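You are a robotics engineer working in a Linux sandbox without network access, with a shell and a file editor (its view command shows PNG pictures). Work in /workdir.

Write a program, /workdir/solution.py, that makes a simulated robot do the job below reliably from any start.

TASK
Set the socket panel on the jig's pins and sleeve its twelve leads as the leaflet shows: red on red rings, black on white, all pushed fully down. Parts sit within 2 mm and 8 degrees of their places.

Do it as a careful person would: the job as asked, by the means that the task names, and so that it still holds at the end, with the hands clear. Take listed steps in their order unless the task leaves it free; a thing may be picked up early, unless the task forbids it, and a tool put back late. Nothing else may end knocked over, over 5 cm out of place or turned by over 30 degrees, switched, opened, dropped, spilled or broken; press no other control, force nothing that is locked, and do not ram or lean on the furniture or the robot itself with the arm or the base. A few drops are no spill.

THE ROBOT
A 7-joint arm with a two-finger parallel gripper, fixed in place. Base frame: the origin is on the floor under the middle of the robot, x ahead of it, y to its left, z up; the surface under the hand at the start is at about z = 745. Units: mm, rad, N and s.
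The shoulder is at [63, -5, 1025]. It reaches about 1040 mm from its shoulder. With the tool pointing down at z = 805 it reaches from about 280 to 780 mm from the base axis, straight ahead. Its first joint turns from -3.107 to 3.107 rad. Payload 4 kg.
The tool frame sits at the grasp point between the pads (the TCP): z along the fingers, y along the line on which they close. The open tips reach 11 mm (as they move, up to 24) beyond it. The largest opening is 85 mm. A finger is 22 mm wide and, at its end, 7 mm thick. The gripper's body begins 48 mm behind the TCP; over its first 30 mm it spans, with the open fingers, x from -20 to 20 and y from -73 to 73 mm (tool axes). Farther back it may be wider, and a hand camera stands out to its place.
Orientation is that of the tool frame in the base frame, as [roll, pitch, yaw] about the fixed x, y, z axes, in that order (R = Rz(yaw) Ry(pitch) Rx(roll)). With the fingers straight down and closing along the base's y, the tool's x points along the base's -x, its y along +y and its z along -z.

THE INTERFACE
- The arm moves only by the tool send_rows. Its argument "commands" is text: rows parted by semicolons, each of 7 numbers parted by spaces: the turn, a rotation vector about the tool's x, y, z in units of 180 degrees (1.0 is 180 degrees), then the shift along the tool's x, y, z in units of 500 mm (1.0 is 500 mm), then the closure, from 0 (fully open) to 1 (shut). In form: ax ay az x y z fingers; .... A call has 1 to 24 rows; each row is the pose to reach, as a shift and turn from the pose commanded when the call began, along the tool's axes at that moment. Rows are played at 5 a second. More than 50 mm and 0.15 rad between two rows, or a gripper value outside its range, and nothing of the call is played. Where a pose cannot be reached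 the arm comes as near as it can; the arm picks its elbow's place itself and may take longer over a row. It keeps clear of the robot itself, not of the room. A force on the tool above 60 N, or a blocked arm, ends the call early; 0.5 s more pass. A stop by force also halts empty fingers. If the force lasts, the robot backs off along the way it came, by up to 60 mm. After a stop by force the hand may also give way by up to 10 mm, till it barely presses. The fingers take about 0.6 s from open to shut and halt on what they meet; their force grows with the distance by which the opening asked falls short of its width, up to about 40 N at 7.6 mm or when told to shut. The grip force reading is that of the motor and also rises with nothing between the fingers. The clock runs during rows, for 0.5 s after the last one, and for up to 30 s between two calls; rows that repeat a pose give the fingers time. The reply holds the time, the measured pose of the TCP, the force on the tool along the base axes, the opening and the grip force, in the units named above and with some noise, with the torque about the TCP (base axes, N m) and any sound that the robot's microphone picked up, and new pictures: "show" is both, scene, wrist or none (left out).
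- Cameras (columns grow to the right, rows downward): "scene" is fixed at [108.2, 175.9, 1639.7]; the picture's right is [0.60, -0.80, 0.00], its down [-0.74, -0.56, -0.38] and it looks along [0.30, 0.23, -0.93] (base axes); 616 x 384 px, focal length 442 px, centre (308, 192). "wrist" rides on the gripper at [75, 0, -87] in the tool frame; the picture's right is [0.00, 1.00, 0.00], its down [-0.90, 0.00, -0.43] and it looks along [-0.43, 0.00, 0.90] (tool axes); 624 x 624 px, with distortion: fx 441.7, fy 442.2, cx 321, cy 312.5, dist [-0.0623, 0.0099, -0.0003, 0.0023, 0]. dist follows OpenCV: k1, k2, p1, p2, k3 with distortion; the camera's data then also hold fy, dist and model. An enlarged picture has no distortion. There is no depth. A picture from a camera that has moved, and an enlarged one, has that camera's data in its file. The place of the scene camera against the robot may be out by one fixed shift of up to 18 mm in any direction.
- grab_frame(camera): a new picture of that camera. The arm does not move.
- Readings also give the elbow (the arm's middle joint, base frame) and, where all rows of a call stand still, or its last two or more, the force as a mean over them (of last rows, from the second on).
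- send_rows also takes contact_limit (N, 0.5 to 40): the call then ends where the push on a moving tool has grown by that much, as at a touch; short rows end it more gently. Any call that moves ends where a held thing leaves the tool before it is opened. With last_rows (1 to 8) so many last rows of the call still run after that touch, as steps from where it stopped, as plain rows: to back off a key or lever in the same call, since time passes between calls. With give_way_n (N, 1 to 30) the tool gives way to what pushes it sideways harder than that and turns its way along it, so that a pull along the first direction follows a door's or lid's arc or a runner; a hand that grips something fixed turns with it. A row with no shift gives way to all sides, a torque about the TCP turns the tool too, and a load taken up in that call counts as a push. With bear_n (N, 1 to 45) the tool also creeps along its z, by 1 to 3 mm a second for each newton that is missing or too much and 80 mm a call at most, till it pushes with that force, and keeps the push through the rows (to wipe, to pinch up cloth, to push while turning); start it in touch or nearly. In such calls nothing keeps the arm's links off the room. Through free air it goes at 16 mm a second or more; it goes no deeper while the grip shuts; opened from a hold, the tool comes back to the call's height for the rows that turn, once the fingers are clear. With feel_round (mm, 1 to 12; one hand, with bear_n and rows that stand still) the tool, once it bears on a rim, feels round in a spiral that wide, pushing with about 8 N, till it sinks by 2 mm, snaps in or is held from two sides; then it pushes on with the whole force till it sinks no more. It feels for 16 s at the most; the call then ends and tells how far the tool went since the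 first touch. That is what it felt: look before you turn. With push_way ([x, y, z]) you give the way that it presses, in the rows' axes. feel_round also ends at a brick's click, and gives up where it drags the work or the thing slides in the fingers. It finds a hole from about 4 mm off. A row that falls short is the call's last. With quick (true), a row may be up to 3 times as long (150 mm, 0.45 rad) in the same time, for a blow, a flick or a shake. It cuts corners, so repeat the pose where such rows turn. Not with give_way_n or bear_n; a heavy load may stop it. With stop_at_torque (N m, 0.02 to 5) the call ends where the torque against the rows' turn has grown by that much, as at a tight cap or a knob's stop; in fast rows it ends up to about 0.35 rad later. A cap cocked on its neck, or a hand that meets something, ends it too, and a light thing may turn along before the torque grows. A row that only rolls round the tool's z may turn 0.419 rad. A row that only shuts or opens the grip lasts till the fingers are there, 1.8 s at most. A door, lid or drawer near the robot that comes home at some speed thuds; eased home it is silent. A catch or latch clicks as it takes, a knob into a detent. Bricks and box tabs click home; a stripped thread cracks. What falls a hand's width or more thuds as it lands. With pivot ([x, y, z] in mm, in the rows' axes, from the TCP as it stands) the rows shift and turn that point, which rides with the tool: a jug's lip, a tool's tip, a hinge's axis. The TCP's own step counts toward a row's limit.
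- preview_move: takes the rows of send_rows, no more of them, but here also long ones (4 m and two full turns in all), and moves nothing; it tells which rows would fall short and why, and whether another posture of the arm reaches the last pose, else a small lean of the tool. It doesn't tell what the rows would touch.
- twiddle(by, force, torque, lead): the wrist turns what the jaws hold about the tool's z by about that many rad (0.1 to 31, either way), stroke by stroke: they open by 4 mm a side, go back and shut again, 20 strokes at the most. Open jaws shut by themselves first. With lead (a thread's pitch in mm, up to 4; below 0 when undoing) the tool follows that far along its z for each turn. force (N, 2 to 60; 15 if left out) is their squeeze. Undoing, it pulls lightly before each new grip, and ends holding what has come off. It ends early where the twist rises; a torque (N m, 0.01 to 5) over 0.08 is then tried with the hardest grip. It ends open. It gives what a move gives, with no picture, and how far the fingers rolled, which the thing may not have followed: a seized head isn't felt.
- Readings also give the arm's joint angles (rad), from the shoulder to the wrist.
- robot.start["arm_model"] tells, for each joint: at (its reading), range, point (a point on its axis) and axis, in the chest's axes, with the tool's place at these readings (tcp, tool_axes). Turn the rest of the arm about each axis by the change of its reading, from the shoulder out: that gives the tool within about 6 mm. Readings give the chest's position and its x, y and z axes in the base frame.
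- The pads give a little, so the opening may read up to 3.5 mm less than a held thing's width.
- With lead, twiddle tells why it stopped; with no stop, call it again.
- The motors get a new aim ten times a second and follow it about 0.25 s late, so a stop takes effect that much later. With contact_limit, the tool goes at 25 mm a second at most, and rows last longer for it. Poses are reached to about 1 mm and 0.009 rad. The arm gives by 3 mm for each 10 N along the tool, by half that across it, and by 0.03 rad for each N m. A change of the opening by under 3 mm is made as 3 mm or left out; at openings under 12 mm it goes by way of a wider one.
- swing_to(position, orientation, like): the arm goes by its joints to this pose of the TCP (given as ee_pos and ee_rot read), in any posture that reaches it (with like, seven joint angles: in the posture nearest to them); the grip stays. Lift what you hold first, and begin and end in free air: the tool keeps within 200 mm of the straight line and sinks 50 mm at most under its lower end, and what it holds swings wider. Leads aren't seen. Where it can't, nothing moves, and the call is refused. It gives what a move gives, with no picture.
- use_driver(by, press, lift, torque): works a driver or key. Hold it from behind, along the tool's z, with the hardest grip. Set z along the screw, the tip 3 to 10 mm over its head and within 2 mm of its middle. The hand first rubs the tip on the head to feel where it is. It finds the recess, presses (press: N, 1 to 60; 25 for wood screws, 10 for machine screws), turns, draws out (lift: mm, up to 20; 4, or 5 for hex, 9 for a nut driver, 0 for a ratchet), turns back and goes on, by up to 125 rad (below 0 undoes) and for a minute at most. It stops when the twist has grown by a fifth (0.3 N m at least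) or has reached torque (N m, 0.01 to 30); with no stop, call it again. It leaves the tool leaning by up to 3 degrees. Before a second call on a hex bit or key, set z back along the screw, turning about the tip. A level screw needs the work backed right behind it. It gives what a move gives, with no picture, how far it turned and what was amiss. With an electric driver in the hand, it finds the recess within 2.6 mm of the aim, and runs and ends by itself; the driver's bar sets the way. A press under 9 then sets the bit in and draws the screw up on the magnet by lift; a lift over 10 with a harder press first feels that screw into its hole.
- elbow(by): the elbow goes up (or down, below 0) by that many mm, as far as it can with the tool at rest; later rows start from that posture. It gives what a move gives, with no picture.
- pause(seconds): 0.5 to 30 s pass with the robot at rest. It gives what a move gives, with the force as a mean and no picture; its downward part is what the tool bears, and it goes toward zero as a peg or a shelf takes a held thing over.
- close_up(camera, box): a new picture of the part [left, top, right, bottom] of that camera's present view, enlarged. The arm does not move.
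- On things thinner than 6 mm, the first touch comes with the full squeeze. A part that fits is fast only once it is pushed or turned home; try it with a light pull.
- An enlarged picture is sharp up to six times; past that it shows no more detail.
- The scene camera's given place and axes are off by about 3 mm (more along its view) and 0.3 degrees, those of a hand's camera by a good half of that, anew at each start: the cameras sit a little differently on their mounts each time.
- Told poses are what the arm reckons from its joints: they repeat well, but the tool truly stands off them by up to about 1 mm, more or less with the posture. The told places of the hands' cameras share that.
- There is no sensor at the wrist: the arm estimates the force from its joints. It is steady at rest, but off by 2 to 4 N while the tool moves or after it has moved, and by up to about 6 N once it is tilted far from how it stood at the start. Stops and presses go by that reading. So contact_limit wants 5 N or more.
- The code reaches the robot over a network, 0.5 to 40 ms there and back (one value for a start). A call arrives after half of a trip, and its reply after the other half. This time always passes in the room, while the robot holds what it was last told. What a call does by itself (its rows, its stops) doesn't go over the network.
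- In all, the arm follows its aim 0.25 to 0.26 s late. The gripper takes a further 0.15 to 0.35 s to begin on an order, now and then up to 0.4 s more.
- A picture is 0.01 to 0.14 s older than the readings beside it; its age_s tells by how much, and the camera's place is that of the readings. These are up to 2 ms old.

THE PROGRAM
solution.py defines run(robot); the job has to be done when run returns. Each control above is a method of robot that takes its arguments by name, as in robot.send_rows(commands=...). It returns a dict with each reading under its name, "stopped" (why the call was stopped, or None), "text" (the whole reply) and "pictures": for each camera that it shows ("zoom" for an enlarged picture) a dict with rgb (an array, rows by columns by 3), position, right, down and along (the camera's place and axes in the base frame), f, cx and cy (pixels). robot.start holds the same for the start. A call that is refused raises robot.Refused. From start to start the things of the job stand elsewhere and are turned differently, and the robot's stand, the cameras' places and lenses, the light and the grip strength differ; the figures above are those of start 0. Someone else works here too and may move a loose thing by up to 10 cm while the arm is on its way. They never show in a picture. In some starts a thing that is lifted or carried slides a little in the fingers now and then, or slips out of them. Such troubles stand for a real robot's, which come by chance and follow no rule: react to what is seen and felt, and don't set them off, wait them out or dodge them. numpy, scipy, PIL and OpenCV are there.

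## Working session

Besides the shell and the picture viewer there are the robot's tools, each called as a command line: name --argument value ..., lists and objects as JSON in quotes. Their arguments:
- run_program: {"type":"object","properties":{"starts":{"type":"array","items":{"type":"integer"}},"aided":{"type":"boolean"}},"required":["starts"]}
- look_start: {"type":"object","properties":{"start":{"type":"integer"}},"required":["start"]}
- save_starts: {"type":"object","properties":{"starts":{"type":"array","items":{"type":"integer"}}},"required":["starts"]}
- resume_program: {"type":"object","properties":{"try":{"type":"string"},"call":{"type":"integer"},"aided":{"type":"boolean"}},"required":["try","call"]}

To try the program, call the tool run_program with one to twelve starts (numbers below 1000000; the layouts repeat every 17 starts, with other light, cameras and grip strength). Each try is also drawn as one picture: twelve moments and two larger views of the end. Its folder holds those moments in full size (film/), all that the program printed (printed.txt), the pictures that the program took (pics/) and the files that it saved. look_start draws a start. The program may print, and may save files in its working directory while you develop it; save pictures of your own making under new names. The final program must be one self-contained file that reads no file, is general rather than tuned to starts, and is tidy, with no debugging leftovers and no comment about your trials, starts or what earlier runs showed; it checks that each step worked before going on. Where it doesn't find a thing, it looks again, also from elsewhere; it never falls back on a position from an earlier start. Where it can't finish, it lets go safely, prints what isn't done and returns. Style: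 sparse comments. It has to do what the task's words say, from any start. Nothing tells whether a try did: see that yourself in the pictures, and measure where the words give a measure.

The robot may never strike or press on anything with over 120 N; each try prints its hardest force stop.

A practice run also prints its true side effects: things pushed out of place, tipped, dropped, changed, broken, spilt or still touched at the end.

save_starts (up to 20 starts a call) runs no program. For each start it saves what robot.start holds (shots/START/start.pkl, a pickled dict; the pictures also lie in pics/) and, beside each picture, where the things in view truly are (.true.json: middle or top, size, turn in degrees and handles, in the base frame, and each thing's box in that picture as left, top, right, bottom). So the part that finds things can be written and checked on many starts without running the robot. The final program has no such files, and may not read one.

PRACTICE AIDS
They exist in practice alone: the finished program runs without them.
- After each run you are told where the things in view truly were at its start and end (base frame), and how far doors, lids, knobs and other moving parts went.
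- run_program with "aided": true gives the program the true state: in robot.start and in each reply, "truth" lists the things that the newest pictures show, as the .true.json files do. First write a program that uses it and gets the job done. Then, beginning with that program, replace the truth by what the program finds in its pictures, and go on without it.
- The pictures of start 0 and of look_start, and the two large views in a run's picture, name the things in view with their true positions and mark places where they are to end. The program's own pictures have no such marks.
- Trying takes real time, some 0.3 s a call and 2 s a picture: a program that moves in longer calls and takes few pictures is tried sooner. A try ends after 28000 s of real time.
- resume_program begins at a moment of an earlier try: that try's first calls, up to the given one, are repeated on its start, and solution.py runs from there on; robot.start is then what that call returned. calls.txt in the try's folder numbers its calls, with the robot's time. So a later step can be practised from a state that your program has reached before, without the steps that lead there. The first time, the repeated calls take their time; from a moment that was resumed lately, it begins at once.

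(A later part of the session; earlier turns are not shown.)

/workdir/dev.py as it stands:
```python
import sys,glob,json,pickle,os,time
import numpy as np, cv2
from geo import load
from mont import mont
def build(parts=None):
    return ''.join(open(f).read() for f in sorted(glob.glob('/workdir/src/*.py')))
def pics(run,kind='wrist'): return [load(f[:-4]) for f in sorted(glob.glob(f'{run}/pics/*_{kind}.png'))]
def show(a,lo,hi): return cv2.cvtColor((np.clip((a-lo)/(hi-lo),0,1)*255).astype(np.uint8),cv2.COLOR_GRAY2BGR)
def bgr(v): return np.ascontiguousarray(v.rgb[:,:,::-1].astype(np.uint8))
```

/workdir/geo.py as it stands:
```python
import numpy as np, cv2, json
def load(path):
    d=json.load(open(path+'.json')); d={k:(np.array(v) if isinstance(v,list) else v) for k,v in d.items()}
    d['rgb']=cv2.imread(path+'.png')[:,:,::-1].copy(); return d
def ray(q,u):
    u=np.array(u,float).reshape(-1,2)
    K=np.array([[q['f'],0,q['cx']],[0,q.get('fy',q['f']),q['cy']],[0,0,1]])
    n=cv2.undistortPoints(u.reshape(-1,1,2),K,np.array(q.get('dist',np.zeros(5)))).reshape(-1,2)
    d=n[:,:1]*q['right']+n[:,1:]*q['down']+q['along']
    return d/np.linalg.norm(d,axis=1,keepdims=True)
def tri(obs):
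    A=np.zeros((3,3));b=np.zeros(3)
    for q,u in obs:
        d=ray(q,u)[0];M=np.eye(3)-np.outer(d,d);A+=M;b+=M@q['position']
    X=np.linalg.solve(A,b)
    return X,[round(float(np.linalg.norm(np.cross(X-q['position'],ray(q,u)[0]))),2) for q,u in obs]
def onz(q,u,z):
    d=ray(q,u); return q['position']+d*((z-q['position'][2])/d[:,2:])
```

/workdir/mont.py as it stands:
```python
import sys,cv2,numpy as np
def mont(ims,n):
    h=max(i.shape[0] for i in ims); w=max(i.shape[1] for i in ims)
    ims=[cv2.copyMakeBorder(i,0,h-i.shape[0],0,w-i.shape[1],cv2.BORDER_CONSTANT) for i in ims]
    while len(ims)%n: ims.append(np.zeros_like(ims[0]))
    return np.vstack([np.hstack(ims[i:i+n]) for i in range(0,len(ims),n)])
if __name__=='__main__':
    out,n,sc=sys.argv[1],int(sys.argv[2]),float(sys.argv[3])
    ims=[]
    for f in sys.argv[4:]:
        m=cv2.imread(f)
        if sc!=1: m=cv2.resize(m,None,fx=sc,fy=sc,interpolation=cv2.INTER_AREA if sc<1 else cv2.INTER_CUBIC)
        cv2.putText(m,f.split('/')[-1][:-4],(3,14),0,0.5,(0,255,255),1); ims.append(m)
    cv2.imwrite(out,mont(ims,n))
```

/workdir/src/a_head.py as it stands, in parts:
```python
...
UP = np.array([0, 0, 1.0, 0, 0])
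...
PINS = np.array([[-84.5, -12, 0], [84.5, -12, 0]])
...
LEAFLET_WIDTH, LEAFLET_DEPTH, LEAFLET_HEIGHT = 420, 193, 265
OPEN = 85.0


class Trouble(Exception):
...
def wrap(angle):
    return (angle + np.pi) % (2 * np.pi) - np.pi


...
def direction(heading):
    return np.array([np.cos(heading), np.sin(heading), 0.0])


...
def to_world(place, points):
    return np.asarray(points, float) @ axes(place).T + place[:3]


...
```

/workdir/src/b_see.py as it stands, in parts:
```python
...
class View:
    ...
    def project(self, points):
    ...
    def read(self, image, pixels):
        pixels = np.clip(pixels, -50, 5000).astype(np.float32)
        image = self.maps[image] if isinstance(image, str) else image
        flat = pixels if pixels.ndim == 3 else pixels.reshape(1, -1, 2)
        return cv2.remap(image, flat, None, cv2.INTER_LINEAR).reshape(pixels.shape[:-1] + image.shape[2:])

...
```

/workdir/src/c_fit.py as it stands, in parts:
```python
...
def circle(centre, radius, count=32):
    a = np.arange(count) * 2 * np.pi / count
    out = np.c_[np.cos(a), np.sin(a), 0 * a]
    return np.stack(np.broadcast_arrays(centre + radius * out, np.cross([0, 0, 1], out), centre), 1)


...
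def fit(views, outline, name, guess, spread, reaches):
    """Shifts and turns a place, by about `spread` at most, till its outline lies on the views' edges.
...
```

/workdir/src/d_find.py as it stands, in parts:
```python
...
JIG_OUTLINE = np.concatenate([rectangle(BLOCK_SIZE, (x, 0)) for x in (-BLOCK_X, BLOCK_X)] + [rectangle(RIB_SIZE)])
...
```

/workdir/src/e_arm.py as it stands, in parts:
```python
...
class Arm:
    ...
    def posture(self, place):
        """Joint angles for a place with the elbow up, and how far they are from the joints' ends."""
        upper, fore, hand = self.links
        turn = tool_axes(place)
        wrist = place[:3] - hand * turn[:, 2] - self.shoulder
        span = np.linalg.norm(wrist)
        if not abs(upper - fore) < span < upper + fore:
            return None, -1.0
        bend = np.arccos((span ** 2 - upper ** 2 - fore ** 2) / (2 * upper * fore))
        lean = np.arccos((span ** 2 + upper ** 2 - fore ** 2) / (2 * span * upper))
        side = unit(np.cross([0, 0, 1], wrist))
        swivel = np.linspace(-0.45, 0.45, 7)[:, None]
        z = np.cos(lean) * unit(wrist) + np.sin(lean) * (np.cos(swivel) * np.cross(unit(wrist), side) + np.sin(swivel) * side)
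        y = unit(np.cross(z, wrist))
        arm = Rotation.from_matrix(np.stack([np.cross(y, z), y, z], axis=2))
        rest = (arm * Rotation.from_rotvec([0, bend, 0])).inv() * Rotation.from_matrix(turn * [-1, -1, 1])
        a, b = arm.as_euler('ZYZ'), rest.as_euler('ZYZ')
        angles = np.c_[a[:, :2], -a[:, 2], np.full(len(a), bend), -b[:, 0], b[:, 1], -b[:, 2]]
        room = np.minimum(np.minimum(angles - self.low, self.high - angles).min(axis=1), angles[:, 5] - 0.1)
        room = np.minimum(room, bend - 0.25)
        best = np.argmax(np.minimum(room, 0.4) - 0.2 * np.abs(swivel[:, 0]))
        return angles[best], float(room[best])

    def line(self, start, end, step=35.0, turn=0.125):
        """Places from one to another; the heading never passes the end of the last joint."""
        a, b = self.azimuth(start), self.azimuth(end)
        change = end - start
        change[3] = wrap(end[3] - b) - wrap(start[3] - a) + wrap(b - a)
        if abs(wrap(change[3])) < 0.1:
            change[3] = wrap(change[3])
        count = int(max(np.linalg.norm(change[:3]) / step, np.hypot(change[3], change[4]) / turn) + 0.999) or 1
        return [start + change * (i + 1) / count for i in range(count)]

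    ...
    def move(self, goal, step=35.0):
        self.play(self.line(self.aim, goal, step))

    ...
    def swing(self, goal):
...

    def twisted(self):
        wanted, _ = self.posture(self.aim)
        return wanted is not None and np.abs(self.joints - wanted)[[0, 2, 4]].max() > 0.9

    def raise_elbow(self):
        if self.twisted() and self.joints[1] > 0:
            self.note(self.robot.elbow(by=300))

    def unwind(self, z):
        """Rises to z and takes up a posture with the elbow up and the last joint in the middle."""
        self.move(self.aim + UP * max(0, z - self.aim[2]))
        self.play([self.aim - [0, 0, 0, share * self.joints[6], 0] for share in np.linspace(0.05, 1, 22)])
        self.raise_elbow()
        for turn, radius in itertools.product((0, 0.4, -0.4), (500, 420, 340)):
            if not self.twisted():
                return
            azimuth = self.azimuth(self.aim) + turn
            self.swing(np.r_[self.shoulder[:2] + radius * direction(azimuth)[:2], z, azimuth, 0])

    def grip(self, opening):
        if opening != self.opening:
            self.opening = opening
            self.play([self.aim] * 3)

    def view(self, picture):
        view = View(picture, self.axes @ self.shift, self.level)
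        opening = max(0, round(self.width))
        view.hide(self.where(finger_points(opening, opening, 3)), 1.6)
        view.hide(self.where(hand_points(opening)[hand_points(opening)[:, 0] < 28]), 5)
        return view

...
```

```bash
cd /workdir; python - <<'E'
s=open('src/e_arm.py').read()
a=s.index("    def unwind(self, z):"); b=s.index("    def grip(self")
s=s[:a]+'''    def unwind(self, goal):
        """Goes to goal from any posture; a shoulder that is folded backwards is swung round first."""
        if self.joints[1] < 0:
            self.move(self.aim + UP * max(0, goal[2] + 20 - self.aim[2]))
            for azimuth, radius in itertools.product(self.azimuth(self.aim) + np.array([0, 0.3, -0.3]), (500, 420, 340)):
                if self.joints[1] < 0:
                    self.swing(np.r_[self.shoulder[:2] + radius * direction(azimuth)[:2], goal[2] + 20, azimuth, 0])
        self.move(goal)
        self.raise_elbow()

'''+s[b:]
s=s.replace('''        change[3] = wrap(end[3] - b) - wrap(start[3] - a) + wrap(b - a)
''','''        wound = self.joints[6] if start is self.aim else 0
        change[3] = wrap(end[3] - b) - wound - wrap(start[3] - a - wound) + wrap(b - a)
''')
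s=s.replace("        room = np.minimum(room, bend - 0.25)\n","        room = np.minimum(room, min(bend - 0.25, MAST_AZIMUTH - np.arctan2(wrist[1], wrist[0])))\n")
s=s.replace("if self.twisted() and self.joints[1] > 0:","wanted, _ = self.posture(self.aim)\n        if wanted is not None and self.joints[1] > 0 and abs(self.joints[2] - wanted[2]) > 0.6:")
a=s.index("    def twisted(self):"); b=s.index("    def raise_elbow")
s=s[:a]+s[b:]
open('src/e_arm.py','w').write(s)
s=open('src/a_head.py').read()
s=s.replace("OPEN = 85.0\n","OPEN = 85.0\nMAST_AZIMUTH = 1.85\n")
open('src/a_head.py','w').write(s)
E
cat >> dev.py <<'E'
def data():
    out={}
    for f in glob.glob('/workdir/runs/019_*/log.pkl')+glob.glob('/workdir/runs/022_*/log.pkl')+glob.glob('/workdir/runs/025_*/log.pkl'):
        out[int(f.split('start')[1].split('/')[0])%17]=f
    return dict(sorted(out.items()))
def views(G,D,tag):
    out=[]; level=G['View'](D['log'][0]['pic']).level
    for e in D['log']:
        if e['tag']==tag:
            a=G['Arm'].__new__(G['Arm']); a.axes=e['axes']; a.position=e['position']; a.width=e['width']; a.shift=D['shift']; a.level=level
            out.append(a.view(e['pic']))
    return out
E
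cat > t3.py <<'E'
from dev import *
exec(build())
D=pickle.load(open(data()[1],'rb')); V=views(globals(),D,'jig'); ims=[]
jig,sh=fit([V[0]],JIG_OUTLINE,'white',D['jig'],[5,5,5,.05,0],(4,2,1)); print(jig,sh)
for v in V:
    im=bgr(v); im[v.free==0]=im[v.free==0]//2+np.array([80,0,0],np.uint8)
    for u in v.project(to_world(jig,np.r_[JIG_OUTLINE[:,0],PINS,PINS+[0,0,8]])): cv2.circle(im,(int(u[0]*16),int(u[1]*16)),16,(0,0,255),-1,cv2.LINE_AA,4)
    ims.append(im)
cv2.imwrite('v/a.png',cv2.resize(mont(ims[:6],3),None,fx=.85,fy=.85,interpolation=cv2.INTER_AREA))
E
python t3.py
```

```text
[567.34392721 377.25270001 771.01964656   5.49476109   0.        ] 1.0
```

View /workdir/v/a.png

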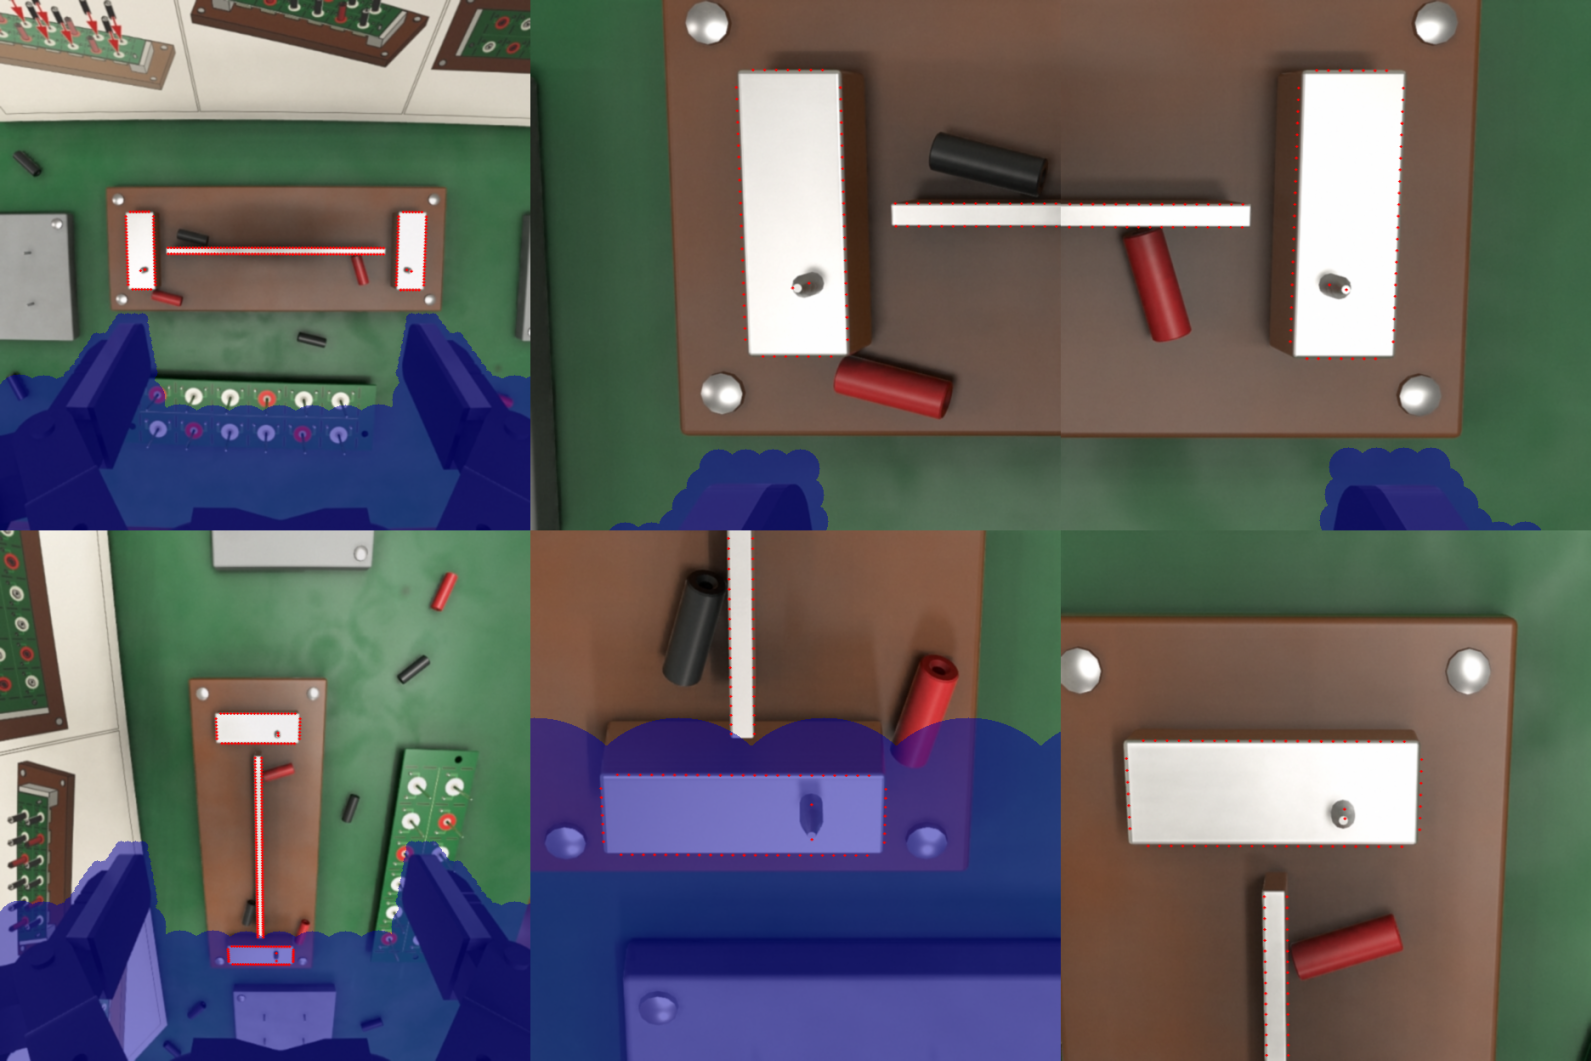

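```bash
cd /workdir && wc -l src/*.py && cat src/a_head.py src/b_see.py src/c_fit.py
```

```text
   87 src/a_head.py
  124 src/b_see.py
   92 src/c_fit.py
  101 src/d_find.py
  183 src/e_arm.py
  587 total
"""Sets the socket panel on the jig's pins and sleeves its twelve leads.

Lengths are in mm. A place is [x, y, z, heading, tilt]. For the hand, heading is the way its x axis
points and tilt leans the fingers towards it; for a thing, they are those of its long axis.
"""
import copy
import functools
import itertools

import cv2
import numpy as np
from scipy.spatial.transform import Rotation

rad = np.radians
UP = np.array([0, 0, 1.0, 0, 0])

TABLE = 745.0
JIG_SIZE, JIG_BASE, JIG_TOP = (226, 82), TABLE + 12, TABLE + 25
BLOCK_SIZE, BLOCK_X, RIB_SIZE = (18, 50), 87, (144, 4)
PINS = np.array([[-84.5, -12, 0], [84.5, -12, 0]])
PLATES, PLATE_TOP = (((87, 89), 2), ((151, 89), 4)), TABLE + 10
PANEL_SIZE, PANEL_HEIGHT, BOARD = (180, 50), 11.5, 1.6
LEADS = np.array([[x, y, 0.0] for y in (-13, 13) for x in range(-65, 66, 26)])
LEAD_HEIGHT, RING = 23.5, 6.25
SLEEVE_LENGTH, SLEEVE_RADIUS = 20.0, 3.5
LEAFLET_WIDTH, LEAFLET_DEPTH, LEAFLET_HEIGHT = 420, 193, 265
OPEN = 85.0
MAST_AZIMUTH = 1.85


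class Trouble(Exception):
    """A step did not work."""


def wrap(angle):
    return (angle + np.pi) % (2 * np.pi) - np.pi


def unit(v):
    return v / np.linalg.norm(v, axis=-1, keepdims=True)


def direction(heading):
    return np.array([np.cos(heading), np.sin(heading), 0.0])


def axes(place):
    c, s, ct, st = np.cos(place[3]), np.sin(place[3]), np.cos(place[4]), np.sin(place[4])
    return np.array([[c * ct, -s, -c * st], [s * ct, c, -s * st], [st, 0, ct]])


def tool_axes(place):
    return axes(place) * [1, -1, -1]


def to_world(place, points):
    return np.asarray(points, float) @ axes(place).T + place[:3]


def to_local(place, points):
    return (np.asarray(points, float) - place[:3]) @ axes(place)


def tool_point(place, points):
    return np.asarray(points, float) @ tool_axes(place).T + place[:3]


def hand_at(point, held, heading, tilt):
    """The hand's place that puts the tool point `held` at `point`."""
    place = np.array([0, 0, 0, heading, tilt], float)
    place[:3] = point - tool_point(place, held)
    return place


def corners(size, centre=(0, 0), z=0.0):
    return np.array([[centre[0] + i * size[0] / 2, centre[1] + j * size[1] / 2, z]
                     for i, j in ((-1, -1), (1, -1), (1, 1), (-1, 1))])


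def apart(a, b):
    return float(np.hypot(a[0] - b[0], a[1] - b[1]))


def fingertip(opening):
    """How far the fingertips reach beyond the TCP."""
    return np.sqrt(57.15 ** 2 - (opening / 2 - 6) ** 2) - 33.05


# ---------------------------------------------------------------- pictures

class View:
    """A picture with its camera, and maps of how green, red, brown, black and white it is."""

    def __init__(self, picture, shift=0.0, level=None):
        self.centre = np.array(picture['position'], float) + shift
        self.axes = np.array([picture['right'], picture['down'], picture['along']], float)
        self.focal = np.array([picture['f'], picture.get('fy', picture['f'])], float)
        self.middle = np.array([picture['cx'], picture['cy']], float)
        self.dist = np.array(picture.get('dist', np.zeros(5)), float)
        self.rgb = rgb = cv2.GaussianBlur(np.asarray(picture['rgb'], np.float32), (0, 0), 0.6)
        self.size = np.array(rgb.shape[1::-1])
        r, g, b = cv2.split(rgb)
        top, low = rgb.max(axis=2), rgb.min(axis=2)
        green = (g - np.maximum(r, b)) / (g + 12)
        self.level = level or float(np.median(g[green > 0.15]) if (green > 0.15).mean() > 0.03 else 125)
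        self.maps = {
            'green': green,
            'red': np.minimum(r - g, r + b - 2 * g) / (r + 25),
            'brown': np.minimum(r - g, 2.5 * (g - b)) / (r + 25),
            'black': -np.log((top + 3 * (top - low) + 10) / self.level),
            'dark': -top / self.level,
            'white': low / self.level,
            'ring': r / self.level - 2 * green,
        }
        self.free = np.ones(rgb.shape[:2], np.float32)

    def project(self, points):
        v = (np.asarray(points, float) - self.centre) @ self.axes.T
        n = v[..., :2] / np.maximum(v[..., 2:], 1e-3)
        x, y = n[..., 0], n[..., 1]
        k1, k2, p1, p2, _ = self.dist
        r2 = np.minimum(x * x + y * y, 2.0)
        bend = np.stack([2 * p1 * x * y + p2 * (r2 + 2 * x * x), p1 * (r2 + 2 * y * y) + 2 * p2 * x * y], -1)
        return (n * (1 + k1 * r2 + k2 * r2 * r2)[..., None] + bend) * self.focal + self.middle

    def seen_from(self, position, turn):
        view = copy.copy(self)
        view.centre, view.axes = (self.centre - position) @ turn, self.axes @ turn
        return view

    def scale(self, point):
        return self.focal[0] / ((point - self.centre) @ self.axes[2])

    def at_height(self, point, z):
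        """Where the line of sight through a point is at height z."""
        return self.centre + (point - self.centre) * (z - self.centre[2]) / (point[2] - self.centre[2])

    def read(self, image, pixels):
        pixels = np.clip(pixels, -50, 5000).astype(np.float32)
        image = self.maps[image] if isinstance(image, str) else image
        flat = pixels if pixels.ndim == 3 else pixels.reshape(1, -1, 2)
        return cv2.remap(image, flat, None, cv2.INTER_LINEAR).reshape(pixels.shape[:-1] + image.shape[2:])

    def sample(self, image, points):
        return self.read(image, self.project(points))

    def sees(self, points):
        return self.sample(self.free, points) > 0.99

    def hide(self, points, radius):
        for point, pixel in zip(points, self.project(points)):
            if (point - self.centre) @ self.axes[2] > 25 and np.abs(pixel).max() < 3000:
                cv2.circle(self.free, tuple(int(u) for u in pixel), int(radius * self.scale(point) + 1), 0, -1)


class Grid:
    """Square cells on the table round a point."""

    def __init__(self, centre, half, step):
        self.step, self.n = step, 2 * int(half / step) + 1
        self.origin = np.array(centre[:2], float) - step * (self.n // 2)

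    def points(self, z):
        line = np.arange(self.n) * self.step
        x, y = np.meshgrid(self.origin[0] + line, self.origin[1] + line)
        return np.dstack([x, y, np.full_like(x, z)])

    def cells(self, points):
        return (np.asarray(points)[..., :2] - self.origin) / self.step

    def plan(self, views, z, name):
        """A map as seen from above at height z, averaged over the views, and where it is known."""
        points = self.points(z)
        total, count = np.zeros((2, self.n, self.n), np.float32)
        for view in views:
            pixels = view.project(points)
            seen = view.read(view.free, pixels) > 0.99
            total += view.read(name, pixels) * seen
            count += seen
        return total / np.maximum(count, 1), count > 0

    def matches(self, image, template, reach, turns):
        """The best response of a template (a function of local x and y) per cell, and its heading."""
        line = np.arange(-int(reach / self.step), int(reach / self.step) + 1) * self.step
        x, y = np.meshgrid(line, line)
        best, heading = np.full(image.shape, -np.inf, np.float32), np.zeros(image.shape)
        for turn in turns:
            parts = template(x * np.cos(turn) + y * np.sin(turn), y * np.cos(turn) - x * np.sin(turn))
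            means = [cv2.filter2D(image, -1, (part / part.sum()).astype(np.float32)) for part in parts]
            score = means[0] - np.max(means[1:], axis=0)
            heading[score > best] = turn
            best = np.maximum(best, score)
        return best, heading

    def peaks(self, score, heading, z, least, spacing, most):
        score, found = score.copy(), []
        while len(found) < most and score.max() > least:
            j, i = np.unravel_index(score.argmax(), score.shape)
            found.append((np.r_[self.origin + self.step * np.array([i, j]), z, heading[j, i], 0], float(score[j, i])))
            cv2.circle(score, (int(i), int(j)), int(spacing / self.step), -1e3, -1)
        return found


def box(x, y, size, centre=(0, 0), soft=1.0):
    inside = np.minimum(size[0] / 2 - np.abs(x - centre[0]), size[1] / 2 - np.abs(y - centre[1]))
    return np.clip(inside / soft + 0.5, 0, 1)


def ramp(image, low, high):
    return np.clip((image - low) / (high - low), 0, 1).astype(np.float32)


# ---------------------------------------------------------------- fitting outlines

def segment(a, b, inner, spacing=2.0):
    """Edge samples: each is a point, the edge's direction there, and a point on its inner side."""
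    a, b = np.array(a, float), np.array(b, float)
    count = max(2, int(np.linalg.norm(b - a) / spacing))
    points = a + (np.arange(count)[:, None] + 0.5) / count * (b - a)
    return np.stack(np.broadcast_arrays(points, unit(b - a), np.array(inner, float)), 1)


def rectangle(size, centre=(0, 0), z=0.0):
    c = corners(size, centre, z)
    return np.concatenate([segment(c[i - 1], c[i], [*centre, z])[1:-1] for i in range(4)])


def circle(centre, radius, count=32):
    a = np.arange(count) * 2 * np.pi / count
    out = np.c_[np.cos(a), np.sin(a), 0 * a]
    return np.stack(np.broadcast_arrays(centre + radius * out, np.cross([0, 0, 1], out), centre), 1)


def sleeve_outline(eye):
    """The silhouette of a sleeve that lies along x, seen from eye."""
    half, radius = SLEEVE_LENGTH / 2, SLEEVE_RADIUS
    parts = []
    for end in (-1, 1):
        rim = circle(np.array([0, 0, end * (half - 0.15)]), radius - 0.1, 48)[:, :, [2, 0, 1]]
        sight = eye - rim[:, 0]
        side_seen = (sight * rim[:, 0])[:, 1:].sum(axis=1) > 0
        rim[:, 2] = 0
        parts.append(rim[side_seen != (end * sight[:, 0] > 0)])
    across = np.hypot(eye[1], eye[2])
    for sign in (-1, 1):
        a = np.arctan2(eye[2], eye[1]) + sign * np.arccos(min(1.0, radius / across))
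        y, z = radius * np.cos(a), radius * np.sin(a)
        parts.append(segment([1 - half, y, z], [half - 1, y, z], [0, 0, 0], 0.7))
    return np.concatenate(parts)


def find_edges(view, name, pixels, normals, reach):
    """How far out along each normal the map falls most steeply, and whether there is an edge at all."""
    steps = np.arange(-int(2 * reach) - 3, int(2 * reach) + 4) / 2
    profile = view.read(name, pixels[:, None] + steps[:, None] * normals[:, None])
    fall = (profile[:, :-6] - profile[:, 6:]) * (1 - 0.4 * (steps[3:-3] / reach) ** 2)
    found = steps[3:-3][fall.argmax(axis=1)]
    for _ in range(2):
        window = found[:, None] + np.linspace(-2.5, 2.5, 11)
        colour = view.read(view.rgb, pixels[:, None] + window[..., None] * normals[:, None])
        step = colour[:, 0] - colour[:, -1]
        share = np.einsum('nkc,nc->nk', colour - colour[:, -1:], step) / ((step ** 2).sum(axis=1)[:, None] + 1)
        found = found + np.clip((share.sum(axis=1) - 5.5) / 2, -1.5, 1.5)
    clear = view.read(view.free, pixels + found[:, None] * normals) > 0.99
    return found, clear & (fall.max(axis=1) > 0.08) & (np.linalg.norm(step, axis=1) > 0.1 * view.level)


def fit(views, outline, name, guess, spread, reaches):
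    """Shifts and turns a place, by about `spread` at most, till its outline lies on the views' edges.

    Returns the place and the share of the outline in sight that was found.
    """
    place, spread, swell = np.array(guess, float), np.r_[spread, 0.25], 0.0
    for reach in reaches:
        slopes, misses, widths, in_sight = [], [], [], 0
        for view in views:
            edge = outline(to_local(place, view.centre)) if callable(outline) else outline
            edge = edge[view.sees(to_world(place, edge[:, 0]))] if len(edge) else edge
            if not len(edge):
                continue
            pixels = view.project(to_world(place, edge[:, 0]))
            normals = unit(view.project(to_world(place, edge[:, 0] + 0.05 * edge[:, 1])) - pixels)[:, ::-1] * [1, -1]
            outward = pixels - view.project(to_world(place, edge[:, 2]))
            normals *= np.where((outward * normals).sum(axis=1) < 0, -1, 1)[:, None]
            width = max(reach * view.scale(to_world(place, edge[:, 0].mean(axis=0))), 1.5)
            found, good = find_edges(view, name, pixels, normals, width)
            moved = [((view.project(to_world(place + 1e-3 * d, edge[:, 0])) - pixels) * normals).sum(axis=1) * 1e3
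                     for d in np.eye(5)]
            slopes.append(np.c_[np.transpose(moved), np.ones(len(edge))][good] * spread)
            misses.append(found[good] - swell)
            widths.append(np.full(good.sum(), width))
            in_sight += len(edge)
        if sum(map(len, misses)) < 8:
            return place, 0.0
        slopes, misses, widths = map(np.concatenate, (slopes, misses, widths))
        strayed = np.r_[place - guess, swell] / np.maximum(spread, 1e-9)
        change = np.zeros(6)
        for narrow in (1, 0.5, 0.3, 0.2, 0.2):
            weight = 1 / (1 + ((misses - slopes @ change) / np.maximum(widths * narrow, 0.4)) ** 2) ** 2
            change = np.linalg.solve(slopes.T * weight @ slopes + np.eye(6), slopes.T @ (weight * misses) - strayed)
        place, swell = place + (change * spread)[:5], swell + change[5] * spread[5]
    return place, float((np.abs(misses - slopes @ change) < np.maximum(0.5 * widths, 1.0)).sum() / in_sight)
```

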